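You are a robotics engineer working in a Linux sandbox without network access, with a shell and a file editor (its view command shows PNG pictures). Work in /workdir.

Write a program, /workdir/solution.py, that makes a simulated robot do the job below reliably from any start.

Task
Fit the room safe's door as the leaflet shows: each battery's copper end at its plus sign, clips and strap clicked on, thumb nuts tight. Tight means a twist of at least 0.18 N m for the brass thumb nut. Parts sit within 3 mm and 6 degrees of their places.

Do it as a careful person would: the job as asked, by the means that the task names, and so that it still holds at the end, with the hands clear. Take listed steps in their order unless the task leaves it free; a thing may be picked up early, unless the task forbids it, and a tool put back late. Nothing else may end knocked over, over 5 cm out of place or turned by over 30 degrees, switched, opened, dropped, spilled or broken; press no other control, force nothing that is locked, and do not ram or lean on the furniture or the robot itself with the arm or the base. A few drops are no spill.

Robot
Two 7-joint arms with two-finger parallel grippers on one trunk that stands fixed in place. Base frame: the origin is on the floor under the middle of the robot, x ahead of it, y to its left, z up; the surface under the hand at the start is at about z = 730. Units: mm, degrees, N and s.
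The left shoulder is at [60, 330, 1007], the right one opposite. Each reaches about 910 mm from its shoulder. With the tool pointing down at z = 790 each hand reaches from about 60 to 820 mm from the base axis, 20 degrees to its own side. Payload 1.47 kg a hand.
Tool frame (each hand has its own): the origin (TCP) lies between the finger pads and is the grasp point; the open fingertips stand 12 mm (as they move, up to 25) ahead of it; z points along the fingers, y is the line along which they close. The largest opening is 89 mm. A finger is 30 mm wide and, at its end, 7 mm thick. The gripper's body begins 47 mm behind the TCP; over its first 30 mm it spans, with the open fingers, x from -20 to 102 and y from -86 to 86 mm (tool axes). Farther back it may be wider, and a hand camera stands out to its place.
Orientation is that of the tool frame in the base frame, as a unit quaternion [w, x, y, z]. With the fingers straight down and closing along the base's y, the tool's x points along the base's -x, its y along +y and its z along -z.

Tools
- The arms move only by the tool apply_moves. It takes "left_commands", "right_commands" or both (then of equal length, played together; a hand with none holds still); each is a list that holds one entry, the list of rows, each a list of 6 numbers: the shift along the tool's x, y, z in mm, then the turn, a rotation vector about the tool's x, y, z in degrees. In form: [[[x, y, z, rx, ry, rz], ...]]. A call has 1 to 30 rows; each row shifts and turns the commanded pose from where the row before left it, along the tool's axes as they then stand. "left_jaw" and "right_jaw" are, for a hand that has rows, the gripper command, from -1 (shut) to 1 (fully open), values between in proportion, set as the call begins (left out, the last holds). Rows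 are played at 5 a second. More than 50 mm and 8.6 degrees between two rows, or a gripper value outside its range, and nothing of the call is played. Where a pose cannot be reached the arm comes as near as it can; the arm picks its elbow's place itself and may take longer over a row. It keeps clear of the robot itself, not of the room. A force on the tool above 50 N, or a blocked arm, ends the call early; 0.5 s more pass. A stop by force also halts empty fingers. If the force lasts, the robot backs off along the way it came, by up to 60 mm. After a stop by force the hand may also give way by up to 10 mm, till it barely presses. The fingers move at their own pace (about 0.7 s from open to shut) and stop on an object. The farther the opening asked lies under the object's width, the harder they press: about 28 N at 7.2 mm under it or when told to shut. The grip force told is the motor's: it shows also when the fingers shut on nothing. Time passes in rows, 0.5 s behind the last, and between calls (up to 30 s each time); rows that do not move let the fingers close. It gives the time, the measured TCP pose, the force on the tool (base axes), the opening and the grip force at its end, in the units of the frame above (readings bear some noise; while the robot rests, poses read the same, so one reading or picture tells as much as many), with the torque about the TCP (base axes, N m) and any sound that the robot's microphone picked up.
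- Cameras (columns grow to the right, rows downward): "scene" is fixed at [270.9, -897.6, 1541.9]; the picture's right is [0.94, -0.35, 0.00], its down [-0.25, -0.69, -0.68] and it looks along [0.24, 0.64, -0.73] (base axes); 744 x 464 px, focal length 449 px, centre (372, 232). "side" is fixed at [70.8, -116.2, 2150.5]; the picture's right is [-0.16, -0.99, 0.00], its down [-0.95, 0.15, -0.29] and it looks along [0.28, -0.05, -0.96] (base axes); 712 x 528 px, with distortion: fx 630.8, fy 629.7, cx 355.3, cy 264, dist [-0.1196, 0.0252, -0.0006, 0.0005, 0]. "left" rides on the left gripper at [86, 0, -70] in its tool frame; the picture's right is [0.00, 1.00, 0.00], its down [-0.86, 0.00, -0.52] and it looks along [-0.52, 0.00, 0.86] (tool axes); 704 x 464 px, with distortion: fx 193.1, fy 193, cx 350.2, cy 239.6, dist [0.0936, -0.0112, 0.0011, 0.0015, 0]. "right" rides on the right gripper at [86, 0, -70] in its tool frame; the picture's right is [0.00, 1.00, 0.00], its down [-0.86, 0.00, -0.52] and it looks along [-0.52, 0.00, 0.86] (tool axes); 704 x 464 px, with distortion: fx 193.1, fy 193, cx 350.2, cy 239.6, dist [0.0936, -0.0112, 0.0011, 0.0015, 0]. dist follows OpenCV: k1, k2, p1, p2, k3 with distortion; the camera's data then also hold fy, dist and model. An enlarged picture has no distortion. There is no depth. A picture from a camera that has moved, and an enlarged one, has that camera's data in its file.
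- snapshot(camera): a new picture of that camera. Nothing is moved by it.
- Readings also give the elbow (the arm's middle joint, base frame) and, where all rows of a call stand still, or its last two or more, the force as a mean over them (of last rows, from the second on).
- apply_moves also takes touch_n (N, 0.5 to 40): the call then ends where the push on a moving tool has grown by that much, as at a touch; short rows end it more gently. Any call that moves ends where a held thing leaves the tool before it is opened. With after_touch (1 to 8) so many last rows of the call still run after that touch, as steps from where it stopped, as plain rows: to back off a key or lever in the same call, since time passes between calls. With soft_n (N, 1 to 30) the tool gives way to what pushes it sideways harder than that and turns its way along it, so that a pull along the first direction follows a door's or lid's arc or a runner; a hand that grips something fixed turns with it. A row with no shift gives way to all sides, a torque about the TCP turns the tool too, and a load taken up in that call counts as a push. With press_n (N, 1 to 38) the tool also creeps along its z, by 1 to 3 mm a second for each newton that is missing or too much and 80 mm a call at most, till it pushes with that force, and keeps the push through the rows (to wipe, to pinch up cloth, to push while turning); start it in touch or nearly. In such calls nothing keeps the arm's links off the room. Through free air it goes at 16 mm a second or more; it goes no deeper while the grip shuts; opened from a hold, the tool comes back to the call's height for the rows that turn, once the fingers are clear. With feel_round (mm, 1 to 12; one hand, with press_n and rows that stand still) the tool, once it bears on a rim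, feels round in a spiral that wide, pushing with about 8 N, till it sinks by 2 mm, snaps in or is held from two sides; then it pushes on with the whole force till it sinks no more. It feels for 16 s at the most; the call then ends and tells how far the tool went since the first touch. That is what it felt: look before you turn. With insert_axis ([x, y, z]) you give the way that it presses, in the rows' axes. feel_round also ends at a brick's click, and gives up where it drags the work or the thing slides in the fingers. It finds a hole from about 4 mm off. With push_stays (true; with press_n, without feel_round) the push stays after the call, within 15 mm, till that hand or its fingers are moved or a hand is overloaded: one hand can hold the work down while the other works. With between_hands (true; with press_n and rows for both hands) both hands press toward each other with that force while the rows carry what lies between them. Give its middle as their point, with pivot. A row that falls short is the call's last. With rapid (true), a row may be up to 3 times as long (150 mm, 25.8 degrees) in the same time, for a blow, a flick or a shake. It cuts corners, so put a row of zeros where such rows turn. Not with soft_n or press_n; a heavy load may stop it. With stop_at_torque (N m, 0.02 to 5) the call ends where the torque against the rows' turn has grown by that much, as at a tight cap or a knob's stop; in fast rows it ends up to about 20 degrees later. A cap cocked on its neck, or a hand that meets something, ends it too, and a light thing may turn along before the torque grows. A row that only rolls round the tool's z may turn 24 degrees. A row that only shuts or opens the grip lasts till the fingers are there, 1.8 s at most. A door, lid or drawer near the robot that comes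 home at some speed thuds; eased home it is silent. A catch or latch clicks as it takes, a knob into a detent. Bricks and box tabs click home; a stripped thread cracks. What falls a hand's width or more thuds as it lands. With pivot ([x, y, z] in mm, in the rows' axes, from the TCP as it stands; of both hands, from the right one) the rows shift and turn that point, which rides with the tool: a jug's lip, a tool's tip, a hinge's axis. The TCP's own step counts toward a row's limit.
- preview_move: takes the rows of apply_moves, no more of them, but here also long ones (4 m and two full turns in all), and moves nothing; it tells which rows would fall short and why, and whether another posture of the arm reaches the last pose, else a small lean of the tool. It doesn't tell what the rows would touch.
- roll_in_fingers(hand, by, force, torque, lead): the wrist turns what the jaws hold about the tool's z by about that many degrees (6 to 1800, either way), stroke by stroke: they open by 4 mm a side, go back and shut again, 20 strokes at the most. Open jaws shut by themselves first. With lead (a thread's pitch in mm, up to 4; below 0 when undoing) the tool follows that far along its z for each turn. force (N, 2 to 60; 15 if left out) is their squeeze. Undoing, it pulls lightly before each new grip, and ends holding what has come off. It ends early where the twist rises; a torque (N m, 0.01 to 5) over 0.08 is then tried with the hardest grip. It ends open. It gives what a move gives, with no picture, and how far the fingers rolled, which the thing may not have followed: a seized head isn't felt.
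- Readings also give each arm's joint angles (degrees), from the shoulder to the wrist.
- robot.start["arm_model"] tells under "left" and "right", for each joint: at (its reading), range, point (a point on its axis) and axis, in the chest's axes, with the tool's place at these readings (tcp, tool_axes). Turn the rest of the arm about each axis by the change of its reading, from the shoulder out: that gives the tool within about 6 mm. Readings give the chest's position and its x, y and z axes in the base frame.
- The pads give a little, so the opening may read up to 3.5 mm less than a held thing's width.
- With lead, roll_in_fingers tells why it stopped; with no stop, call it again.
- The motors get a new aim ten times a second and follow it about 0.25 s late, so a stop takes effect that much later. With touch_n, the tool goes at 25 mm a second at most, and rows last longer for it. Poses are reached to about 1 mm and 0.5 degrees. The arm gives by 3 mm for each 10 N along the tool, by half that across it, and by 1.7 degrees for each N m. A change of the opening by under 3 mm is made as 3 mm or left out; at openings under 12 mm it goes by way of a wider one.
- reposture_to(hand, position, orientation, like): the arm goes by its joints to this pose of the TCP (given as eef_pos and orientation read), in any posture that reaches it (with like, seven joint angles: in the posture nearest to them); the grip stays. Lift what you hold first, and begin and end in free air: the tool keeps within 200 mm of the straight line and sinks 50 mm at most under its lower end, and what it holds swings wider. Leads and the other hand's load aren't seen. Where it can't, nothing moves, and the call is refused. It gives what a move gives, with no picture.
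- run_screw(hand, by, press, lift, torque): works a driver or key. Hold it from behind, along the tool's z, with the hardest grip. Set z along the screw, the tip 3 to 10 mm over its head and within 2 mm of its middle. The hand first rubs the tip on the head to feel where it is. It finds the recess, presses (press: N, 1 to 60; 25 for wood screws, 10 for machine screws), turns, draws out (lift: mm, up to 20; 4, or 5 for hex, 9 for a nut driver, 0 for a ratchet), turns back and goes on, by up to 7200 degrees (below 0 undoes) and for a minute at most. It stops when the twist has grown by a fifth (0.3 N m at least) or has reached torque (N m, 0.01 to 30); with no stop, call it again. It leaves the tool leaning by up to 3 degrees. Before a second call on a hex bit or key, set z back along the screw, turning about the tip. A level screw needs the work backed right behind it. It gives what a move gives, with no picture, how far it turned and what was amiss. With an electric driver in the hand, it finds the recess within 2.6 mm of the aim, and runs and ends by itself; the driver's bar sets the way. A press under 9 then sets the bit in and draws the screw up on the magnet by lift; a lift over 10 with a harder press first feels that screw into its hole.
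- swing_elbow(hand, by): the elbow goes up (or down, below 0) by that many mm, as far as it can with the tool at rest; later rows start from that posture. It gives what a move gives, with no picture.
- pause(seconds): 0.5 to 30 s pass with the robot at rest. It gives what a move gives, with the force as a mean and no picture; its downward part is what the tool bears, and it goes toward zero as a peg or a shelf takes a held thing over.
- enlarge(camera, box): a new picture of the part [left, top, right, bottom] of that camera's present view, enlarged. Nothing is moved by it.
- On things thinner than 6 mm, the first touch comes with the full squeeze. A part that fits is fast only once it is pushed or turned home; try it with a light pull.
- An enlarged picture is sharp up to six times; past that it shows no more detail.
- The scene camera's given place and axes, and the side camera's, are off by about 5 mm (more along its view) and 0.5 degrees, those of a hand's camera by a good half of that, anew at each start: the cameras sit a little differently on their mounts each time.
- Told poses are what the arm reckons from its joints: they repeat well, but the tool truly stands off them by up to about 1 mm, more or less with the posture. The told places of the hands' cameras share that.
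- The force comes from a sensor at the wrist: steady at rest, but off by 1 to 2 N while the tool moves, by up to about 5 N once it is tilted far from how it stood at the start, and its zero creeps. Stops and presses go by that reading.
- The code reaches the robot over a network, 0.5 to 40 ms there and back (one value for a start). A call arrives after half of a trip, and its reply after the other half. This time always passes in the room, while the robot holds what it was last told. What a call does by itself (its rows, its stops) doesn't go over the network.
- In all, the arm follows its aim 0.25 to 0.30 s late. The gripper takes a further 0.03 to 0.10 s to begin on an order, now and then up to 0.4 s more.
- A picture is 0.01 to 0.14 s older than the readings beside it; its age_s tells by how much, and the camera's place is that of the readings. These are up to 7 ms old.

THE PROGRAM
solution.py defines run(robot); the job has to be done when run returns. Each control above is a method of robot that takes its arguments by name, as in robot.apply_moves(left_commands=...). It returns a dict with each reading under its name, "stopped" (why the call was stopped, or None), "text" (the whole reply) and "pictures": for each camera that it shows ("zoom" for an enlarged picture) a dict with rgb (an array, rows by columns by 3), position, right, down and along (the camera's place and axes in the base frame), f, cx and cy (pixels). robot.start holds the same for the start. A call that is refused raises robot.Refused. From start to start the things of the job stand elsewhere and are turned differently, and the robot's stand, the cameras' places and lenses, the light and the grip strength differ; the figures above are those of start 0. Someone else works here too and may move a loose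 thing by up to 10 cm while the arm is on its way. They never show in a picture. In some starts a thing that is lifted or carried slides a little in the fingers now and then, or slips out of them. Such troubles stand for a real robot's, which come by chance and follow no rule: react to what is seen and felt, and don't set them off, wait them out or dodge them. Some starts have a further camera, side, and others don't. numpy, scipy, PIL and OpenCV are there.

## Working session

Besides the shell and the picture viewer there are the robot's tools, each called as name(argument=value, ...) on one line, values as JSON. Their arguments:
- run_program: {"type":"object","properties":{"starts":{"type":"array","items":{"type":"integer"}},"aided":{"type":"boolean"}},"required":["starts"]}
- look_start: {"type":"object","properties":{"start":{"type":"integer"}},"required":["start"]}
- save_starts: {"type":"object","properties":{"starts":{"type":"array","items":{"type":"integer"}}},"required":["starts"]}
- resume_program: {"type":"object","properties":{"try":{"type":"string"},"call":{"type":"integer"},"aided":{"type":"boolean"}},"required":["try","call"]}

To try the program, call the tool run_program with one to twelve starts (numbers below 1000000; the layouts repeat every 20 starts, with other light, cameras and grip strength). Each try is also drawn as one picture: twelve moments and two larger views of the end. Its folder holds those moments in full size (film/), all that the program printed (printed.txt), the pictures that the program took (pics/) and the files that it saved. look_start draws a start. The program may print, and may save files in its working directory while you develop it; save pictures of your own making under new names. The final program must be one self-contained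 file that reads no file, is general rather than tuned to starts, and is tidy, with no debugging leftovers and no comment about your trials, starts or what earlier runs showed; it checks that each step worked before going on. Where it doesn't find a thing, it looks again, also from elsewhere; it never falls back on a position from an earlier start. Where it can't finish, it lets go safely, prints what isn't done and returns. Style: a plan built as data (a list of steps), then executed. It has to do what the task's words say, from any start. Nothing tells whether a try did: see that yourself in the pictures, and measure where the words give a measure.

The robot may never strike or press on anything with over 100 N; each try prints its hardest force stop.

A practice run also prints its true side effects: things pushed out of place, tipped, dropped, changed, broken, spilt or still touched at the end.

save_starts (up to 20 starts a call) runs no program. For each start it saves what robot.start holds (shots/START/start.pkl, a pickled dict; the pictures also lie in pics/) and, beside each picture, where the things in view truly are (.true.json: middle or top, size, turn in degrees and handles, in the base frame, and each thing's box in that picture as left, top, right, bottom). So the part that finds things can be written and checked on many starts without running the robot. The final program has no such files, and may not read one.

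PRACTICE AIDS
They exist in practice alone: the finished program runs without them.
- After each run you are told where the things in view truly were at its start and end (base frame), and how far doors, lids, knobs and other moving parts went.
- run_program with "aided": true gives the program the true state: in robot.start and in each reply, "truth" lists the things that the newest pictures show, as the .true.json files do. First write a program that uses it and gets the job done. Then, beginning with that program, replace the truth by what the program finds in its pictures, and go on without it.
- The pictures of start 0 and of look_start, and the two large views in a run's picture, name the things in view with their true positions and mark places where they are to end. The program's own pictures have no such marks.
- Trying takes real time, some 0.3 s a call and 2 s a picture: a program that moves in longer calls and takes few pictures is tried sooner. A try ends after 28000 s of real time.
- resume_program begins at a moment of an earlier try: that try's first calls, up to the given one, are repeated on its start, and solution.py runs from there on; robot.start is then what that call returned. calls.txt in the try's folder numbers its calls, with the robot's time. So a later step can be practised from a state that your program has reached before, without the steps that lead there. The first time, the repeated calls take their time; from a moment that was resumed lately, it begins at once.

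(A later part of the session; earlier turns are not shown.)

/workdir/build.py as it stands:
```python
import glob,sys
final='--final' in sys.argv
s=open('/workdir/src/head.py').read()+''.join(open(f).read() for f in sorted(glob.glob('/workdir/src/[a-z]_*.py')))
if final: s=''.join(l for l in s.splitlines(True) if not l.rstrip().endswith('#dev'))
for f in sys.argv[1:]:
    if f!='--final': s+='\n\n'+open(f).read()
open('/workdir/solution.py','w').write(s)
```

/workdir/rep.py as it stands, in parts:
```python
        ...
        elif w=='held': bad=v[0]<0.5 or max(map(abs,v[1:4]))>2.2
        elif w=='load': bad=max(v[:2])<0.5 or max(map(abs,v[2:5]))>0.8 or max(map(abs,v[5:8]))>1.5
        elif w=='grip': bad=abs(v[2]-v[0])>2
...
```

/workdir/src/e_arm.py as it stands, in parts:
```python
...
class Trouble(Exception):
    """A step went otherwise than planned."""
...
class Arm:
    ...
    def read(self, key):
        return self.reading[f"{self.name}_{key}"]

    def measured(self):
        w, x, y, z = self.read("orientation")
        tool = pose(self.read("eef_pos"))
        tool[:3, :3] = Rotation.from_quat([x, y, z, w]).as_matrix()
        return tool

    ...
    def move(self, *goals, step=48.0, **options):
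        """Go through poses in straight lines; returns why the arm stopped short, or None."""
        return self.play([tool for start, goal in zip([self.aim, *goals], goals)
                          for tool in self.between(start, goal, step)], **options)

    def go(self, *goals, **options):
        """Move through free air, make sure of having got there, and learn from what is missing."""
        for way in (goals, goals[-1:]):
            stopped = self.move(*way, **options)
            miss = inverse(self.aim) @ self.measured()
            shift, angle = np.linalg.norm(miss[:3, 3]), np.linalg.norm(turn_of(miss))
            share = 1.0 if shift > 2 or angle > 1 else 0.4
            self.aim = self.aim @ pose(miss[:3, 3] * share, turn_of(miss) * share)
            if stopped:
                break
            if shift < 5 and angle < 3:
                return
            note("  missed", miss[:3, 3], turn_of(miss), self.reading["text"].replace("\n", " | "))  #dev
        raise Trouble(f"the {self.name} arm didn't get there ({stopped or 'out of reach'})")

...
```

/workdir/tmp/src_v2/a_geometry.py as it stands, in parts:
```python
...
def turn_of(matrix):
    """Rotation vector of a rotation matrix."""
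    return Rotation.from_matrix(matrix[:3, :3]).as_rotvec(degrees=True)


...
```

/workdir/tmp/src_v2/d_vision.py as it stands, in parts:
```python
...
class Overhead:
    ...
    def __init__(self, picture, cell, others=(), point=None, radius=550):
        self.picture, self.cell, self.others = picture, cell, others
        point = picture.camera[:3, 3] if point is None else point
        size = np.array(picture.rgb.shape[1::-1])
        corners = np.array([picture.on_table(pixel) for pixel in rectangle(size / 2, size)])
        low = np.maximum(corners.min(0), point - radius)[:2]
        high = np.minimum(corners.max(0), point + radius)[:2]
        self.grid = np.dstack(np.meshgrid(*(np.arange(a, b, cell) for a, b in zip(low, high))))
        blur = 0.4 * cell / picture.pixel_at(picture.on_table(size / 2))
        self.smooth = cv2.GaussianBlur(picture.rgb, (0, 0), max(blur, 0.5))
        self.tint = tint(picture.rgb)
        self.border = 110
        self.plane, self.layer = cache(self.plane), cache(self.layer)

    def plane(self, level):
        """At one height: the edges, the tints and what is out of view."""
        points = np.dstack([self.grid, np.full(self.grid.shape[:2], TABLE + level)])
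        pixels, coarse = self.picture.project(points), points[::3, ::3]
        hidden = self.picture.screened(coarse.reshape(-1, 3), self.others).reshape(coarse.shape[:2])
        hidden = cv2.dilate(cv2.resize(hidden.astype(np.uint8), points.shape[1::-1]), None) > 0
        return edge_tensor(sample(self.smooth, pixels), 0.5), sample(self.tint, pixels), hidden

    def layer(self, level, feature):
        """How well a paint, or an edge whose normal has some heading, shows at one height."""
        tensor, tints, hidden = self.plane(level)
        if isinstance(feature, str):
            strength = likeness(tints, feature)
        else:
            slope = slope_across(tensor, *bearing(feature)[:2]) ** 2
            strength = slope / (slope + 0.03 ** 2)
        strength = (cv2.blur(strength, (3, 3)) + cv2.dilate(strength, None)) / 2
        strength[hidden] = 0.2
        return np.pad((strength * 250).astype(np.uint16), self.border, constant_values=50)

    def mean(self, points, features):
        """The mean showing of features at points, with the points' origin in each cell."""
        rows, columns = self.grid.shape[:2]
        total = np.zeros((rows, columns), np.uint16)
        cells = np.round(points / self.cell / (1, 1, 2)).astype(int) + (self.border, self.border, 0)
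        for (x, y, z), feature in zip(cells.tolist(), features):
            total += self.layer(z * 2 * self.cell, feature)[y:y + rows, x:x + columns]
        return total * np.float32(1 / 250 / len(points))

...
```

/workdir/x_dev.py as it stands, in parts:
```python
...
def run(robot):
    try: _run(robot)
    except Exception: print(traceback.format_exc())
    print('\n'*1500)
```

View /workdir/tmp/m.png

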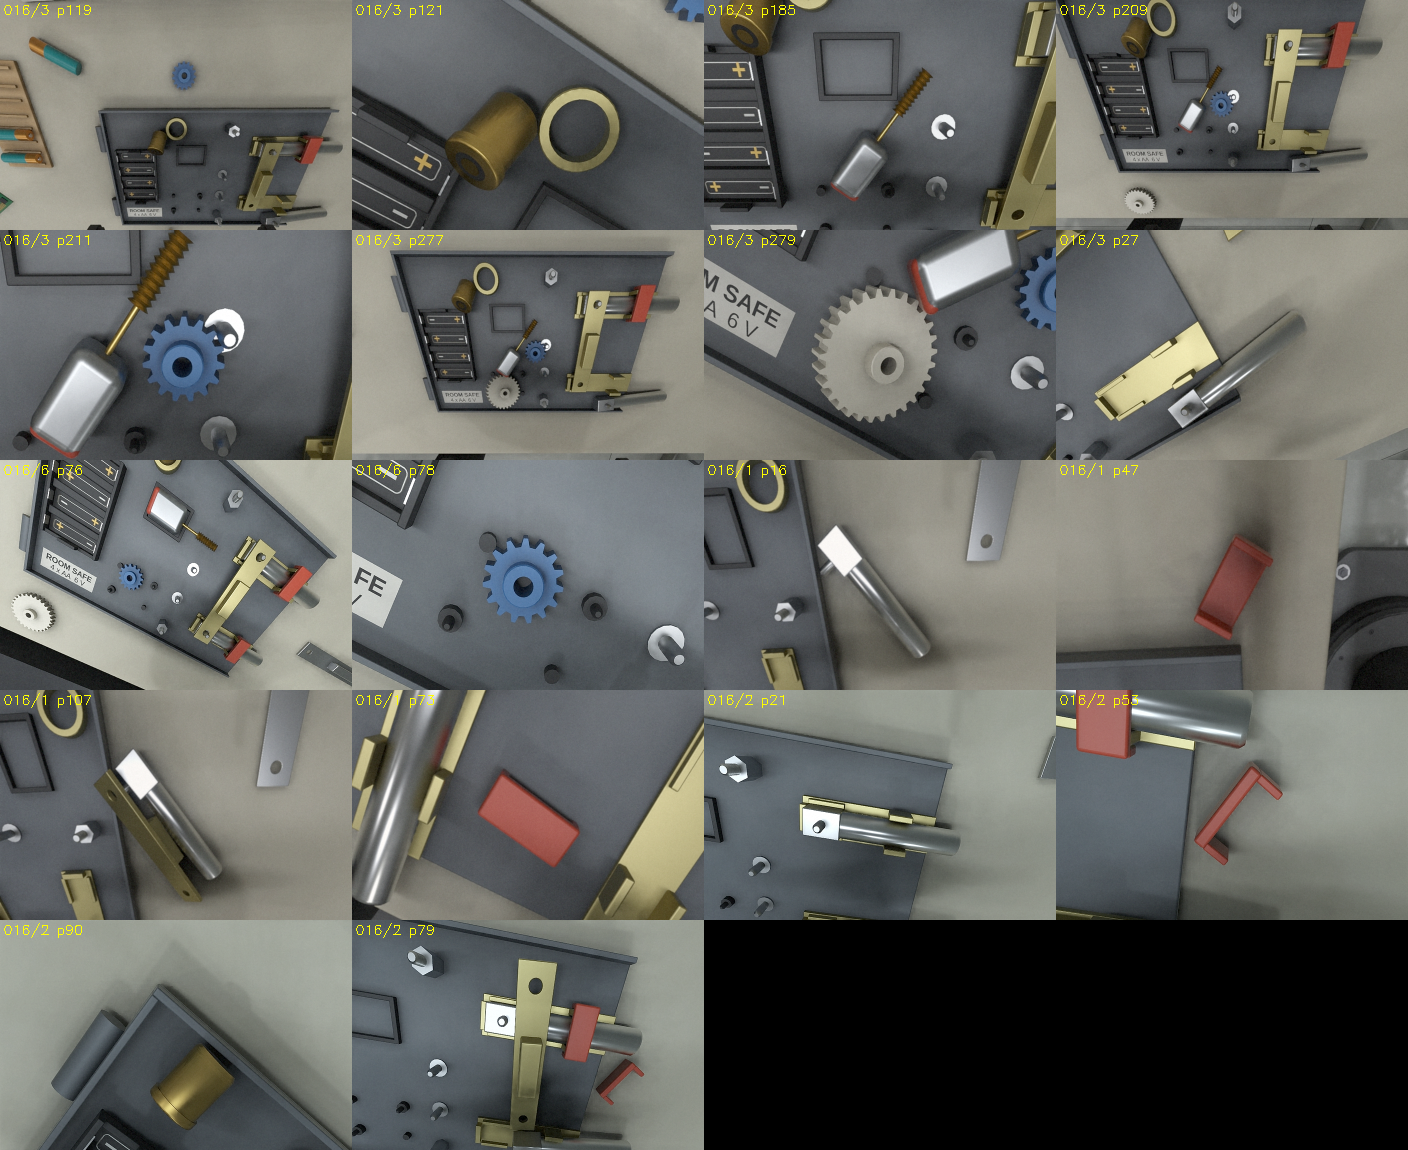

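```bash
cd /workdir && python - <<'E'
import re
p='src/d_vision.py'; s=open(p).read()
s=s.replace('''        self.plane, self.layer = cache(self.plane), cache(self.layer)
''','''        self.planes, self.layers = {}, {}
''')
s=s.replace('''        tensor, tints, hidden = self.plane(level)
''','''        if level not in self.planes:
            self.planes[level] = self.plane(level)
        tensor, tints, hidden = self.planes[level]
''')
s=s.replace('''            total += self.layer(z * 2 * self.cell, feature)[y:y + rows, x:x + columns]
''','''            if (z, feature) not in self.layers:
                self.layers[z, feature] = self.layer(z * 2 * self.cell, feature)
            total += self.layers[z, feature][y:y + rows, x:x + columns]
''')
open(p,'w').write(s)
p='src/e_arm.py'; s=open(p).read()
s=s.replace('''            stopped = self.move(*way, **options)
            miss = inverse(self.aim) @ self.measured()
            shift, angle = np.linalg.norm(miss[:3, 3]), np.linalg.norm(turn_of(miss))
            share''','''            stopped = self.move(*way, **options)
            miss = inverse(self.aim) @ self.measured()
            shift, angle = np.linalg.norm(miss[:3, 3]), np.linalg.norm(turn_of(miss))
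            if shift > 2 and np.linalg.norm(self.read("contact_force")) > 8:
                raise Trouble(f"the {self.name} hand has met something")
            share''')
open(p,'w').write(s)
p='x_dev.py'; s=open(p).read()
s=s.replace("    print('\\n'*1500)","    import resource; print('MEM',resource.getrusage(resource.RUSAGE_SELF).ru_maxrss//1024,'MB cpu',round(time.process_time()))\n    print('\\n'*1500)")
open(p,'w').write(s)
p='rep.py'; s=open(p).read()
s=s.replace("elif w=='load': bad=max(v[:2])<0.5 or max(map(abs,v[2:5]))>0.8 or max(map(abs,v[5:8]))>1.5","elif w=='load': bad=max(v[:3])<0.5 or v[3]>0")
open(p,'w').write(s)
E
python build.py x_dev.py && python -c "import solution" && rm -rf runs/016_start*/pics && du -sh runs && df -h /workdir | tail -1
```

```text
2.0G	runs
/dev/vda        252G  3.5G   78G   5% /
```

run_program(starts=[1,2,4,5,8,9,14,15])

```text
start 1: the program ran to its end; ended at 870 s after 481 calls; force stops 0; side effects: none; picture: runs/017_start1/film.png
truly, at the start (base frame, mm): safe door middle [437.0, -167.0, 750.0], turned -177.0 degrees; locking bar middle [319.0, -688.0, 745.0], turned 151.0 degrees; locking bar middle [412.0, -310.0, 745.0], turned -174.0 degrees; yoke middle [491.0, -545.0, 738.0], turned 50.0 degrees; large gear middle [318.0, 123.0, 738.0], turned 152.0 degrees; small gear middle [414.0, 108.0, 738.0], turned 50.0 degrees; worm motor middle [350.0, 232.0, 740.0], turned 110.0 degrees; circuit board middle [476.0, 238.0, 739.0], turned 91.0 degrees; key barrel middle [388.0, 160.0, 743.0], turned 73.0 degrees; double-a battery middle [354.0, -7.0, 737.0], turned -84.0 degrees; double-a battery middle [413.0, 30.0, 737.0], turned 141.0 degrees; double-a battery middle [662.0, 67.0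, 737.0], turned -63.0 degrees; double-a battery middle [503.0, -22.0, 737.0], turned -33.0 degrees; gear bridge middle [529.0, -380.0, 738.0], turned -89.0 degrees; guide clip middle [334.0, -499.0, 737.0], turned 119.0 degrees; guide clip middle [484.0, -646.0, 737.0], turned -97.0 degrees
truly, at the end (base frame, mm): safe door middle [437.0, -167.0, 750.0], turned -177.0 degrees; locking bar middle [315.0, -125.0, 754.0], turned -177.0 degrees; locking bar middle [320.0, -221.0, 754.0], turned -177.0 degrees; yoke middle [360.0, -171.0, 765.0], turned -177.0 degrees; large gear middle [412.0, -173.0, 745.0], turned 114.0 degrees; small gear middle [410.0, -135.0, 745.0], turned 13.0 degrees; worm motor middle [442.0, -201.0, 745.0], turned -177.0 degrees; circuit board middle [462.0, -116.0, 750.0], turned -177.0 degrees; key barrel middle [487.0, -237.0, 748.0], turned 15.0 degrees; double-a battery middle [541.0, -151.0, 744.0], turned -177.0 degrees; double-a battery middle [543.0, -194.0, 744.0], turned -178.0 degrees; double-a battery middle [540.0, -129.0, 744.0], turned 3.0 degrees; double-a battery middle [541.0, -173.0, 744.0], turned 3.0 degrees; gear bridge middle [529.0, -380.0, 738.0], turned -89.0 degrees; guide clip middle [311.0, -221.0, 755.0], turned -177.0 degrees; guide clip middle [306.0, -125.0, 755.0], turned 3.0 degrees
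), ('gear bridge', array([ 530., -379.]), 0.79), ('strap', array([495., 107.]), 0.84)]
  [p160]  [p161]  identify strap [(0.02, array([502., 107., 737.]), 180), (0.02, array([502., 107., 737.]), 180), (0.02, array([498., 106., 740.]), 90), (0.02, array([506.,  98., 740.]), 90)]
  [p162]  [p163]  identify strap [(0.34, array([522., -94., 757.]), 81), (0.34, array([520., -95., 758.]), 82), (0.29, array([ 521., -115.,  762.]), 7), (0.28, array([514., -93., 756.]), 89)]
  [p164]  [p165]  identify strap [(0.2, array([ 525., -105.,  757.]), 15), (0.18, array([537., -90., 742.]), 178), (0.18, array([519., -92., 735.]), 7), (0.15, array([ 526., -104.,  756.]), 2)]
  [p166]  [p167]  identify strap [(0.29, array([ 261., -228.,  770.]), 107), (0.25, array([ 261., -220.,  770.]), 107), (0.2, array([ 258., -214.,  762.]), 110), (0.17, array([ 266., -177.,  750.]), 86)]
battery strap: no strap is to be found
Not done: battery strap, gear bridge, first thumb nut, second thumb nut
MEM 294 MB cpu 208

start 2: the program ran to its end; ended at 809 s after 376 calls; force stops 0; side effects: none; picture: runs/017_start2/film.png
truly, at the start (base frame, mm): safe door middle [468.0, -217.0, 750.0], turned -99.0 degrees; locking bar middle [477.0, -497.0, 745.0], turned -70.0 degrees; locking bar middle [411.0, -502.0, 745.0], turned -107.0 degrees; yoke middle [735.0, -559.0, 738.0], turned 151.0 degrees; large gear middle [368.0, 243.0, 738.0], turned 5.0 degrees; small gear middle [372.0, -8.0, 738.0], turned 152.0 degrees; worm motor middle [668.0, -118.0, 740.0], turned 82.0 degrees; circuit board middle [451.0, 211.0, 739.0], turned 13.0 degrees; key barrel middle [395.0, 86.0, 743.0], turned -55.0 degrees; double-a battery middle [561.0, 118.0, 737.0], turned -163.0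 degrees; double-a battery middle [449.0, 32.0, 737.0], turned 0.0 degrees; double-a battery middle [589.0, 53.0, 743.0], turned -90.0 degrees; double-a battery middle [631.0, -35.0, 737.0], turned 8.0 degrees; gear bridge middle [537.0, -533.0, 738.0], turned -3.0 degrees; guide clip middle [339.0, -564.0, 737.0], turned -174.0 degrees; guide clip middle [449.0, -598.0, 737.0], turned 49.0 degrees
truly, at the end (base frame, mm): safe door middle [468.0, -217.0, 750.0], turned -99.0 degrees; locking bar middle [496.0, -342.0, 754.0], turned -99.0 degrees; locking bar middle [402.0, -328.0, 754.0], turned -99.0 degrees; yoke middle [455.0, -294.0, 765.0], turned 81.0 degrees; large gear middle [467.0, -243.0, 745.0], turned -39.0 degrees; small gear middle [431.0, -237.0, 745.0], turned 115.0 degrees; worm motor middle [501.0, -220.0, 745.0], turned -99.0 degrees; circuit board middle [423.0, -182.0, 750.0], turned -99.0 degrees; key barrel middle [546.0, -183.0, 748.0], turned -95.0 degrees; double-a battery middle [473.0, -112.0, 744.0], turned -99.0 degrees; double-a battery middle [516.0, -119.0, 744.0], turned -99.0 degrees; double-a battery middle [451.0, -110.0, 744.0], turned 81.0 degrees; double-a battery middle [494.0, -116.0, 744.0], turned 81.0 degrees; gear bridge middle [464.0, -243.0, 765.0], turned 81.0 degrees; guide clip middle [495.0, -352.0, 755.0], turned -99.0 degrees; guide clip middle [400.0, -337.0, 755.0], turned 81.0 degrees
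5.68] 0.0
  [p108]  see thumb nut 0.71 [ 0.55  0.35 -0.12] [-0.01 -0.    0.  ]
  grip 25.2 14 25.9 26.6 [-0.1, -0.1, -0.3] [18.0, 39.5, -24.1, 101.4, 22.0, 43.9, 42.9]
  [p109]  held 0.74 moved [ 0.15 -0.83 -0.29] [-0.05 -0.02 -0.  ]
  [p110]  load 0.76 0.77 0.82 0 [-0.  0. -0.] [0. 0. 0.] 25.9
  door 0.83 [0.55 0.19 0.55] [ 0.02 -0.01  0.02] 728.83
  line 17.36
  [p111]  load 0.74 0.75 0.8 0 [ 0. -0.  0.] [ 0.  0. -0.] 25.9
  door 0.88 [0.12 0.21 0.2 ] [ 0.   -0.01 -0.03] 728.98
  line 0.5
  down [0.83 0.61 0.63] [0.5, 0.2, 0.2] 
  roll None 1060.0 [392.1, -232.5, 792.7] [7.8, -2.9, 8.5, 153.9, 2.3, 29.1, 153.5] 
  roll None 900.0 [392.7, -232.0, 790.3] [3.8, -2.5, 12.7, 154.3, 1.7, 28.0, 154.3] 
  roll the twist at the wrist rose to the torque asked for 245.0 [392.7, -231.7, 789.4] [8.5, -2.3, 8.0, 154.1, 1.1, 28.1, 8.3] 
  [p112]  door 0.88 [-0.35 -0.29 -0.1 ] [0.01 0.   0.04] 728.89
  seated 0.71 [ 0.14 -0.09  0.45] [ 0.3   0.03 -0.  ]
The safe's door is fitted.
MEM 283 MB cpu 47

start 4: the program ran to its end; ended at 784 s after 363 calls; force stops 0; side effects: none; picture: runs/017_start4/film.png
truly, at the start (base frame, mm): safe door middle [478.0, -225.0, 750.0], turned -84.0 degrees; locking bar middle [407.0, -493.0, 745.0], turned -168.0 degrees; locking bar middle [598.0, -569.0, 745.0], turned 118.0 degrees; yoke middle [439.0, -644.0, 738.0], turned -96.0 degrees; large gear middle [461.0, 44.0, 738.0], turned -77.0 degrees; small gear middle [336.0, -91.0, 738.0], turned -78.0 degrees; worm motor middle [659.0, 179.0, 740.0], turned 109.0 degrees; circuit board middle [369.0, 114.0, 739.0], turned -78.0 degrees; key barrel middle [444.0, 236.0, 743.0], turned -45.0 degrees; double-a battery middle [529.0, 74.0, 743.0], turned -97.0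 degrees; double-a battery middle [459.0, -18.0, 737.0], turned -156.0 degrees; double-a battery middle [624.0, -23.0, 737.0], turned 20.0 degrees; double-a battery middle [721.0, 48.0, 737.0], turned 16.0 degrees; gear bridge middle [647.0, -175.0, 738.0], turned -11.0 degrees; guide clip middle [479.0, -549.0, 737.0], turned -56.0 degrees; guide clip middle [551.0, -487.0, 737.0], turned -105.0 degrees
truly, at the end (base frame, mm): safe door middle [478.0, -225.0, 750.0], turned -84.0 degrees; locking bar middle [538.0, -339.0, 754.0], turned -84.0 degrees; locking bar middle [442.0, -348.0, 754.0], turned -84.0 degrees; yoke middle [486.0, -302.0, 765.0], turned -84.0 degrees; large gear middle [485.0, -249.0, 745.0], turned -102.0 degrees; small gear middle [448.0, -253.0, 745.0], turned -135.0 degrees; worm motor middle [512.0, -218.0, 745.0], turned -84.0 degrees; circuit board middle [426.0, -201.0, 750.0], turned -84.0 degrees; key barrel middle [545.0, -171.0, 748.0], turned -99.0 degrees; double-a battery middle [457.0, -121.0, 744.0], turned -84.0 degrees; double-a battery middle [479.0, -119.0, 744.0], turned 96.0 degrees; double-a battery middle [501.0, -117.0, 744.0], turned -84.0 degrees; double-a battery middle [435.0, -124.0, 744.0], turned 96.0 degrees; gear bridge middle [481.0, -250.0, 765.0], turned -85.0 degrees; guide clip middle [538.0, -348.0, 755.0], turned -84.0 degrees; guide clip middle [443.0, -357.0, 755.0], turned -84.0 degrees
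6.25] 0.0
  [p103]  see thumb nut 0.76 [-0.04 -1.58 -0.01] [-0. -0. -0.]
  grip 25.2 14 24.0 22.4 [0.0, -0.5, 1.0] [0.6, 56.1, -21.7, 70.5, 21.2, 57.4, 66.4]
  [p104]  held 0.76 moved [-0.14  0.08 -0.05] [-0.05 -0.02  0.  ]
  [p105]  load 0.8 0.81 0.86 0 [-0.  0.  0.] [ 0.  0. -0.] 24.0
  door 0.75 [-0.08 -0.16  0.01] [ 0.   -0.    0.04] 728.86
  line 16.72
  [p106]  load 0.7 0.7 0.74 0 [ 0. -0. -0.] [-0. -0.  0.] 24.0
  door 0.9 [ 0.14 -0.22 -0.08] [ 0.01  0.   -0.03] 728.78
  line 0.85
  down [0.18 0.08 1.1 ] [0.1, -0.5, 1.1] 
  roll None 1040.0 [408.4, -257.1, 792.9] [6.9, -1.4, 4.8, 152.4, 0.8, 28.9, 146.4] 
  roll None 910.0 [408.1, -256.9, 790.3] [4.4, -1.2, 7.6, 152.8, -0.4, 27.7, 158.2] 
  roll the twist at the wrist rose to the torque asked for 237.0 [408.1, -256.7, 789.4] [6.2, -1.1, 5.7, 153.1, -0.1, 27.2, -6.9] 
  [p107]  door 0.85 [-0.68 -0.42  0.09] [-0.   -0.02 -0.07] 728.84
  seated 0.71 [-0.11 -0.31  0.76] [0.34 0.26 0.  ]
The safe's door is fitted.
MEM 278 MB cpu 46

start 5: the program ran to its end; ended at 815 s after 395 calls; force stops 0; side effects: none; picture: runs/017_start5/film.png
truly, at the start (base frame, mm): safe door middle [443.0, -283.0, 750.0], turned 106.0 degrees; locking bar middle [701.0, -540.0, 745.0], turned -20.0 degrees; locking bar middle [373.0, -558.0, 745.0], turned 73.0 degrees; yoke middle [473.0, -606.0, 738.0], turned 39.0 degrees; large gear middle [630.0, -257.0, 738.0], turned 1.0 degrees; small gear middle [735.0, 1.0, 738.0], turned -24.0 degrees; worm motor middle [397.0, 201.0, 740.0], turned -15.0 degrees; circuit board middle [546.0, 163.0, 739.0], turned -91.0 degrees; key barrel middle [421.0, -9.0, 743.0], turned 89.0 degrees; double-a battery middle [466.0, -75.0, 737.0], turned -180.0 degrees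; double-a battery middle [504.0, 11.0, 743.0], turned -98.0 degrees; double-a battery middle [623.0, -117.0, 737.0], turned 13.0 degrees; double-a battery middle [633.0, 0.0, 737.0], turned -105.0 degrees; gear bridge middle [560.0, -578.0, 738.0], turned -1.0 degrees; guide clip middle [352.0, -652.0, 737.0], turned -149.0 degrees; guide clip middle [438.0, -707.0, 737.0], turned 136.0 degrees
truly, at the end (base frame, mm): safe door middle [443.0, -283.0, 750.0], turned 106.0 degrees; locking bar middle [364.0, -182.0, 754.0], turned 106.0 degrees; locking bar middle [456.0, -156.0, 754.0], turned 106.0 degrees; yoke middle [421.0, -209.0, 765.0], turned 106.0 degrees; large gear middle [432.0, -259.0, 745.0], turned 11.0 degrees; small gear middle [468.0, -249.0, 745.0], turned -112.0 degrees; worm motor middle [411.0, -296.0, 745.0], turned 106.0 degrees; circuit board middle [498.0, -296.0, 750.0], turned 106.0 degrees; key barrel middle [386.0, -347.0, 748.0], turned 45.0 degrees; double-a battery middle [439.0, -393.0, 744.0], turned 106.0 degrees; double-a battery middle [503.0, -374.0, 744.0], turned -74.0 degrees; double-a battery middle [481.0, -381.0, 744.0], turned 106.0 degrees; double-a battery middle [460.0, -386.0, 744.0], turned -74.0 degrees; gear bridge middle [436.0, -258.0, 765.0], turned 106.0 degrees; guide clip middle [454.0, -146.0, 755.0], turned -74.0 degrees; guide clip middle [361.0, -172.0, 755.0], turned -74.0 degrees
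p113]  see thumb nut 0.65 [3.07 0.61 0.1 ] [-0.    0.01  0.  ]
  grip 25.2 14 24.1 22.5 [-1.0, 0.8, 3.2] [-19.8, 66.0, -11.0, 49.3, 10.9, 65.4, 1.1]
  [p114]  held 0.76 moved [ 0.29 -0.18 -0.19] [-0.01  0.01  0.  ]
  [p115]  load 0.74 0.73 0.74 0 [-0.  0.  0.] [ 0.  0. -0.] 24.1
  door 0.7 [-0.3   0.08  0.32] [ 0.07  0.01 -0.06] 729.9
  line 15.15
  [p116]  load 0.78 0.78 0.78 0 [-0.  0.  0.] [-0. -0. -0.] 24.1
  door 0.77 [ 0.13 -0.24  0.14] [ 0.03 -0.01  0.04] 730.02
  line 0.95
  down [ 0.14  0.34 -0.38] [0.8, 0.5, 0.1] 
  roll None 1100.0 [505.6, -238.8, 795.0] [62.3, 22.0, -50.8, 130.2, 28.2, 39.2, 175.2] 
  roll None 900.0 [504.6, -239.0, 793.2] [61.0, 21.5, -49.5, 130.7, 28.5, 38.3, 175.3] 
  roll the twist at the wrist rose to the torque asked for 194.0 [504.8, -238.9, 792.9] [50.9, 18.1, -39.3, 131.1, 20.9, 36.6, 136.8] 
  [p117]  door 0.75 [0.11 0.26 0.12] [0.06 0.01 0.09] 730.13
  seated 0.66 [ 0.08 -0.39  0.31] [0.14 0.59 0.  ]
The safe's door is fitted.
MEM 281 MB cpu 50

start 8: the program ran to its end; ended at 859 s after 408 calls; force stops 0; side effects: none; picture: runs/017_start8/film.png
truly, at the start (base frame, mm): safe door middle [390.0, -336.0, 750.0], turned 15.0 degrees; locking bar middle [341.0, -769.0, 745.0], turned -59.0 degrees; locking bar middle [266.0, -562.0, 745.0], turned -88.0 degrees; yoke middle [415.0, -579.0, 738.0], turned 86.0 degrees; large gear middle [322.0, -47.0, 738.0], turned -70.0 degrees; small gear middle [305.0, -139.0, 738.0], turned 180.0 degrees; worm motor middle [341.0, 71.0, 740.0], turned 103.0 degrees; circuit board middle [469.0, 129.0, 739.0], turned 28.0 degrees; key barrel middle [571.0, 134.0, 743.0], turned 21.0 degrees; double-a battery middle [424.0, -47.0, 743.0], turned -90.0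 degrees; double-a battery middle [418.0, -132.0, 737.0], turned -97.0 degrees; double-a battery middle [563.0, -129.0, 737.0], turned 67.0 degrees; double-a battery middle [501.0, -122.0, 737.0], turned 14.0 degrees; gear bridge middle [499.0, -748.0, 738.0], turned -89.0 degrees; guide clip middle [240.0, -790.0, 737.0], turned -67.0 degrees; guide clip middle [319.0, -654.0, 737.0], turned -133.0 degrees
truly, at the end (base frame, mm): safe door middle [390.0, -336.0, 750.0], turned 15.0 degrees; locking bar middle [504.0, -255.0, 754.0], turned 15.0 degrees; locking bar middle [517.0, -351.0, 754.0], turned 16.0 degrees; yoke middle [463.0, -317.0, 765.0], turned 16.0 degrees; large gear middle [414.0, -325.0, 745.0], turned -130.0 degrees; small gear middle [424.0, -361.0, 745.0], turned 157.0 degrees; worm motor middle [378.0, -304.0, 745.0], turned 15.0 degrees; circuit board middle [376.0, -392.0, 750.0], turned 16.0 degrees; key barrel middle [327.0, -279.0, 748.0], turned -16.0 degrees; double-a battery middle [292.0, -375.0, 744.0], turned 15.0 degrees; double-a battery middle [287.0, -353.0, 744.0], turned -165.0 degrees; double-a battery middle [299.0, -396.0, 744.0], turned -165.0 degrees; double-a battery middle [281.0, -332.0, 744.0], turned 15.0 degrees; gear bridge middle [415.0, -330.0, 765.0], turned -165.0 degrees; guide clip middle [502.0, -256.0, 755.0], turned 15.0 degrees; guide clip middle [527.0, -348.0, 755.0], turned 15.0 degrees
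] 0.0
  [p121]  see thumb nut 0.78 [-0.28 -0.53  0.01] [-0. -0.  0.]
  grip 25.2 14 25.3 25.4 [0.2, 0.0, 0.8] [-18.1, 45.4, -10.5, 87.0, 9.9, 48.4, -2.1]
  [p122]  held 0.78 moved [-0.41  0.06  0.24] [-0.01 -0.02 -0.  ]
  [p123]  load 0.81 0.81 0.81 0 [0. 0. 0.] [-0.  0.  0.] 25.3
  door 0.63 [ 0.18  0.21 -0.14] [-0.01  0.01 -0.15] 729.3
  line 16.18
  [p124]  load 0.79 0.79 0.8 0 [-0.  0.  0.] [ 0.  0. -0.] 25.3
  door 0.66 [-0.34  0.13 -0.04] [-0.01  0.01  0.04] 729.26
  line 0.92
  down [-0.55  0.1   0.36] [-0.2, 0.0, 1.2] 
  roll None 1050.0 [434.8, -399.1, 793.3] [-0.2, 2.5, -10.2, 147.5, 1.8, 29.6, 153.1] 
  roll None 900.0 [433.7, -398.7, 790.6] [0.2, 2.6, -10.4, 148.2, 0.1, 28.4, 155.4] 
  roll the twist at the wrist rose to the torque asked for 246.0 [434.3, -398.7, 790.3] [-5.7, 2.8, -4.6, 148.0, -0.1, 28.6, -6.9] 
  [p125]  door 0.64 [0.52 0.5  0.43] [ 0.01 -0.   -0.07] 729.7
  seated 0.74 [ 0.12 -0.12  0.54] [-0.36  0.08  0.  ]
The safe's door is fitted.
MEM 287 MB cpu 58

start 9: the program ran to its end; ended at 778 s after 343 calls; force stops 0; side effects: none; picture: runs/017_start9/film.png
truly, at the start (base frame, mm): safe door middle [487.0, -172.0, 750.0], turned -89.0 degrees; locking bar middle [360.0, -279.0, 745.0], turned 93.0 degrees; locking bar middle [471.0, -523.0, 745.0], turned 46.0 degrees; yoke middle [582.0, -547.0, 738.0], turned 174.0 degrees; large gear middle [636.0, -67.0, 738.0], turned -171.0 degrees; small gear middle [574.0, 276.0, 738.0], turned 32.0 degrees; worm motor middle [345.0, -40.0, 740.0], turned 104.0 degrees; circuit board middle [353.0, 61.0, 739.0], turned -10.0 degrees; key barrel middle [368.0, 271.0, 743.0], turned 142.0 degrees; double-a battery middle [481.0, 127.0, 737.0], turned 57.0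 degrees; double-a battery middle [417.0, 149.0, 737.0], turned 117.0 degrees; double-a battery middle [684.0, 194.0, 737.0], turned 173.0 degrees; double-a battery middle [735.0, 175.0, 737.0], turned 87.0 degrees; gear bridge middle [759.0, -507.0, 738.0], turned 59.0 degrees; guide clip middle [503.0, -639.0, 737.0], turned 0.0 degrees; guide clip middle [336.0, -571.0, 737.0], turned -174.0 degrees
truly, at the end (base frame, mm): safe door middle [487.0, -172.0, 750.0], turned -89.0 degrees; locking bar middle [537.0, -290.0, 754.0], turned -89.0 degrees; locking bar middle [440.0, -292.0, 754.0], turned -89.0 degrees; yoke middle [488.0, -249.0, 765.0], turned -89.0 degrees; large gear middle [491.0, -198.0, 745.0], turned 176.0 degrees; small gear middle [454.0, -198.0, 745.0], turned -19.0 degrees; worm motor middle [521.0, -169.0, 745.0], turned -89.0 degrees; circuit board middle [437.0, -145.0, 750.0], turned -89.0 degrees; key barrel middle [558.0, -125.0, 748.0], turned 112.0 degrees; double-a battery middle [519.0, -67.0, 744.0], turned -89.0 degrees; double-a battery middle [497.0, -68.0, 744.0], turned 91.0 degrees; double-a battery middle [474.0, -69.0, 744.0], turned -89.0 degrees; double-a battery middle [453.0, -69.0, 744.0], turned 91.0 degrees; gear bridge middle [488.0, -198.0, 765.0], turned 91.0 degrees; guide clip middle [536.0, -300.0, 755.0], turned 91.0 degrees; guide clip middle [440.0, -301.0, 755.0], turned -89.0 degrees
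7.07] 0.0
  [p97]  see thumb nut 0.78 [ 0.36 -1.48  0.  ] [-0. -0.  0.]
  grip 25.2 14 24.0 22.6 [-0.3, -0.3, 0.2] [-3.2, 19.9, -10.5, 131.1, 7.1, 29.5, -19.6]
  [p98]  held 0.83 moved [-0.33  0.12  0.33] [ 0.    0.03 -0.  ]
  [p99]  load 0.81 0.81 0.81 0 [0. 0. 0.] [ 0. -0. -0.] 24.0
  door 0.79 [0.22 0.41 0.09] [-0.01  0.01  0.04] 729.77
  line 15.19
  [p100]  load 0.79 0.79 0.79 0 [-0.  0.  0.] [ 0.  0. -0.] 24.0
  door 0.85 [ 0.29  0.   -0.04] [ 0.01  0.   -0.02] 729.73
  line 1.01
  down [0.21 0.17 0.21] [-0.1, 0.3, 0.1] 
  roll None 1060.0 [415.6, -199.1, 793.6] [15.2, 2.2, 5.1, 147.8, -1.0, 29.8, 150.5] 
  roll None 900.0 [415.7, -198.2, 790.1] [15.4, 2.9, 5.0, 147.6, -1.8, 29.6, 151.3] 
  roll the twist at the wrist rose to the torque asked for 220.0 [415.9, -198.4, 789.3] [9.1, 3.1, 11.3, 147.6, -2.3, 29.3, -20.0] 
  [p101]  door 0.88 [-0.45 -0.21  0.25] [ 0.   -0.01 -0.01] 729.96
  seated 0.68 [0.45 0.16 0.79] [ 0.27  0.1  -0.  ]
The safe's door is fitted.
MEM 284 MB cpu 39

start 14: the program ran to its end; ended at 817 s after 384 calls; force stops 0; side effects: none; picture: runs/017_start14/film.png
truly, at the start (base frame, mm): safe door middle [464.0, -267.0, 750.0], turned -91.0 degrees; locking bar middle [309.0, -513.0, 745.0], turned -107.0 degrees; locking bar middle [533.0, -698.0, 745.0], turned -30.0 degrees; yoke middle [382.0, -521.0, 738.0], turned 15.0 degrees; large gear middle [313.0, -183.0, 738.0], turned -46.0 degrees; small gear middle [348.0, 185.0, 738.0], turned 86.0 degrees; worm motor middle [347.0, 125.0, 740.0], turned 30.0 degrees; circuit board middle [502.0, 194.0, 739.0], turned -50.0 degrees; key barrel middle [566.0, -64.0, 743.0], turned 178.0 degrees; double-a battery middle [385.0, 19.0, 743.0], turned -92.0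 degrees; double-a battery middle [437.0, -65.0, 737.0], turned -158.0 degrees; double-a battery middle [492.0, 69.0, 737.0], turned 0.0 degrees; double-a battery middle [624.0, 20.0, 737.0], turned 118.0 degrees; gear bridge middle [492.0, -539.0, 738.0], turned 137.0 degrees; guide clip middle [427.0, -718.0, 737.0], turned -24.0 degrees; guide clip middle [418.0, -658.0, 737.0], turned -10.0 degrees
truly, at the end (base frame, mm): safe door middle [463.0, -268.0, 750.0], turned -92.0 degrees; locking bar middle [411.0, -384.0, 754.0], turned -92.0 degrees; locking bar middle [507.0, -388.0, 754.0], turned -92.0 degrees; yoke middle [461.0, -345.0, 765.0], turned 88.0 degrees; large gear middle [466.0, -293.0, 745.0], turned -70.0 degrees; small gear middle [429.0, -292.0, 745.0], turned 25.0 degrees; worm motor middle [496.0, -265.0, 745.0], turned -92.0 degrees; circuit board middle [413.0, -237.0, 750.0], turned -92.0 degrees; key barrel middle [536.0, -224.0, 748.0], turned 146.0 degrees; double-a battery middle [499.0, -163.0, 744.0], turned -92.0 degrees; double-a battery middle [477.0, -164.0, 744.0], turned 88.0 degrees; double-a battery middle [455.0, -163.0, 744.0], turned -92.0 degrees; double-a battery middle [433.0, -162.0, 744.0], turned 88.0 degrees; gear bridge middle [463.0, -293.0, 765.0], turned 88.0 degrees; guide clip middle [506.0, -398.0, 755.0], turned -92.0 degrees; guide clip middle [410.0, -394.0, 755.0], turned -92.0 degrees
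] 0.0
  [p113]  see thumb nut 0.77 [-0.51 -1.21  0.04] [-0. -0. -0.]
  grip 25.2 14 23.9 18.8 [0.1, -0.5, 0.9] [-8.1, 39.4, -14.5, 98.6, 13.3, 43.6, 0.9]
  [p114]  held 0.78 moved [ 0.19  0.32 -0.18] [-0.02  0.01  0.  ]
  [p115]  load 0.78 0.78 0.79 0 [0. 0. 0.] [ 0. -0. -0.] 23.9
  door 0.81 [-0.33 -0.37  0.13] [-0.02 -0.02 -0.02] 728.58
  line 16.97
  [p116]  load 0.77 0.77 0.8 0 [-0. -0. -0.] [ 0.  0. -0.] 23.9
  door 0.9 [ 0.21  0.35 -0.07] [-0.   -0.01 -0.05] 728.56
  line 1.04
  down [0.21 0.26 0.67] [0.1, -1.0, 1.0] 
  roll None 1050.0 [389.6, -291.3, 792.0] [-6.0, -5.1, 13.2, 156.5, 1.9, 29.0, 157.8] 
  roll None 900.0 [390.2, -290.9, 789.5] [-5.7, -4.3, 12.7, 156.0, 2.5, 29.3, 157.4] 
  roll the twist at the wrist rose to the torque asked for 246.0 [389.2, -290.8, 788.3] [3.3, -4.0, 3.4, 156.1, 1.1, 29.1, -3.4] 
  [p117]  door 0.84 [-0.35 -0.14  0.08] [-0.   -0.01 -0.04] 728.65
  seated 0.77 [-0.08 -0.35  0.71] [ 0.24 -0.18  0.  ]
The safe's door is fitted.
MEM 273 MB cpu 54

start 15: the program ran to its end; ended at 885 s after 414 calls; force stops 0; side effects: none; picture: runs/017_start15/film.png
truly, at the start (base frame, mm): safe door middle [450.0, -260.0, 750.0], turned -78.0 degrees; locking bar middle [623.0, -329.0, 745.0], turned 112.0 degrees; locking bar middle [670.0, -603.0, 745.0], turned 100.0 degrees; yoke middle [426.0, -719.0, 738.0], turned 129.0 degrees; large gear middle [494.0, 163.0, 738.0], turned 112.0 degrees; small gear middle [462.0, 74.0, 738.0], turned 145.0 degrees; worm motor middle [382.0, 49.0, 740.0], turned -45.0 degrees; circuit board middle [748.0, 88.0, 739.0], turned 89.0 degrees; key barrel middle [427.0, 175.0, 743.0], turned -18.0 degrees; double-a battery middle [516.0, -61.0, 737.0], turned -9.0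 degrees; double-a battery middle [566.0, 56.0, 737.0], turned -1.0 degrees; double-a battery middle [708.0, 1.0, 737.0], turned -33.0 degrees; double-a battery middle [633.0, -130.0, 737.0], turned -8.0 degrees; gear bridge middle [434.0, -534.0, 738.0], turned -84.0 degrees; guide clip middle [361.0, -628.0, 737.0], turned 9.0 degrees; guide clip middle [555.0, -544.0, 737.0], turned 73.0 degrees
truly, at the end (base frame, mm): safe door middle [450.0, -259.0, 750.0], turned -78.0 degrees; locking bar middle [522.0, -365.0, 754.0], turned -77.0 degrees; locking bar middle [427.0, -386.0, 754.0], turned -78.0 degrees; yoke middle [465.0, -335.0, 765.0], turned 102.0 degrees; large gear middle [459.0, -283.0, 745.0], turned 59.0 degrees; small gear middle [423.0, -291.0, 745.0], turned 113.0 degrees; worm motor middle [482.0, -248.0, 745.0], turned -78.0 degrees; circuit board middle [395.0, -242.0, 750.0], turned -78.0 degrees; key barrel middle [510.0, -199.0, 748.0], turned -66.0 degrees; double-a battery middle [460.0, -150.0, 744.0], turned -78.0 degrees; double-a battery middle [417.0, -159.0, 744.0], turned -77.0 degrees; double-a battery middle [396.0, -165.0, 744.0], turned 102.0 degrees; double-a battery middle [439.0, -155.0, 744.0], turned 102.0 degrees; gear bridge middle [455.0, -285.0, 765.0], turned -78.0 degrees; guide clip middle [524.0, -375.0, 755.0], turned -78.0 degrees; guide clip middle [430.0, -395.0, 755.0], turned 103.0 degrees
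 766.05] 0.0
  [p117]  see thumb nut 0.71 [1.36 2.26 0.08] [0. 0. 0.]
  grip 25.2 14 25.5 26.2 [0.1, -0.1, 0.4] [3.9, 30.7, -19.5, 114.8, 16.2, 37.3, 4.2]
  [p118]  held 0.75 moved [-0.06  0.34  0.  ] [ 0.01 -0.03 -0.  ]
  [p119]  load 0.73 0.73 0.74 0 [0. 0. 0.] [0. 0. 0.] 25.5
  door 0.79 [-0.62 -0.15  0.09] [-0.   -0.01  0.05] 728.74
  line 16.13
  [p120]  load 0.71 0.72 0.74 0 [ 0. -0.  0.] [-0.  0. -0.] 25.5
  door 0.91 [ 0.24  0.4  -0.31] [ 0.   -0.04 -0.13] 728.44
  line 0.86
  down [ 0.48 -0.17  1.12] [0.2, -0.4, 0.0] 
  roll None 1060.0 [385.4, -299.6, 791.6] [-6.4, -6.4, 12.2, 158.2, 3.7, 27.8, 151.4] 
  roll None 900.0 [384.0, -299.3, 787.5] [-8.7, -6.0, 15.0, 158.9, 2.0, 26.2, 153.7] 
  roll the twist at the wrist rose to the torque asked for 220.0 [385.2, -298.6, 786.5] [5.7, -5.3, -0.2, 158.5, -0.5, 26.4, -29.1] 
  [p121]  door 0.86 [-0.07 -0.56  0.17] [0.   0.   0.07] 728.62
  seated 0.66 [ 0.37 -0.2   0.61] [0.07 0.26 0.  ]
The safe's door is fitted.
MEM 276 MB cpu 58
```

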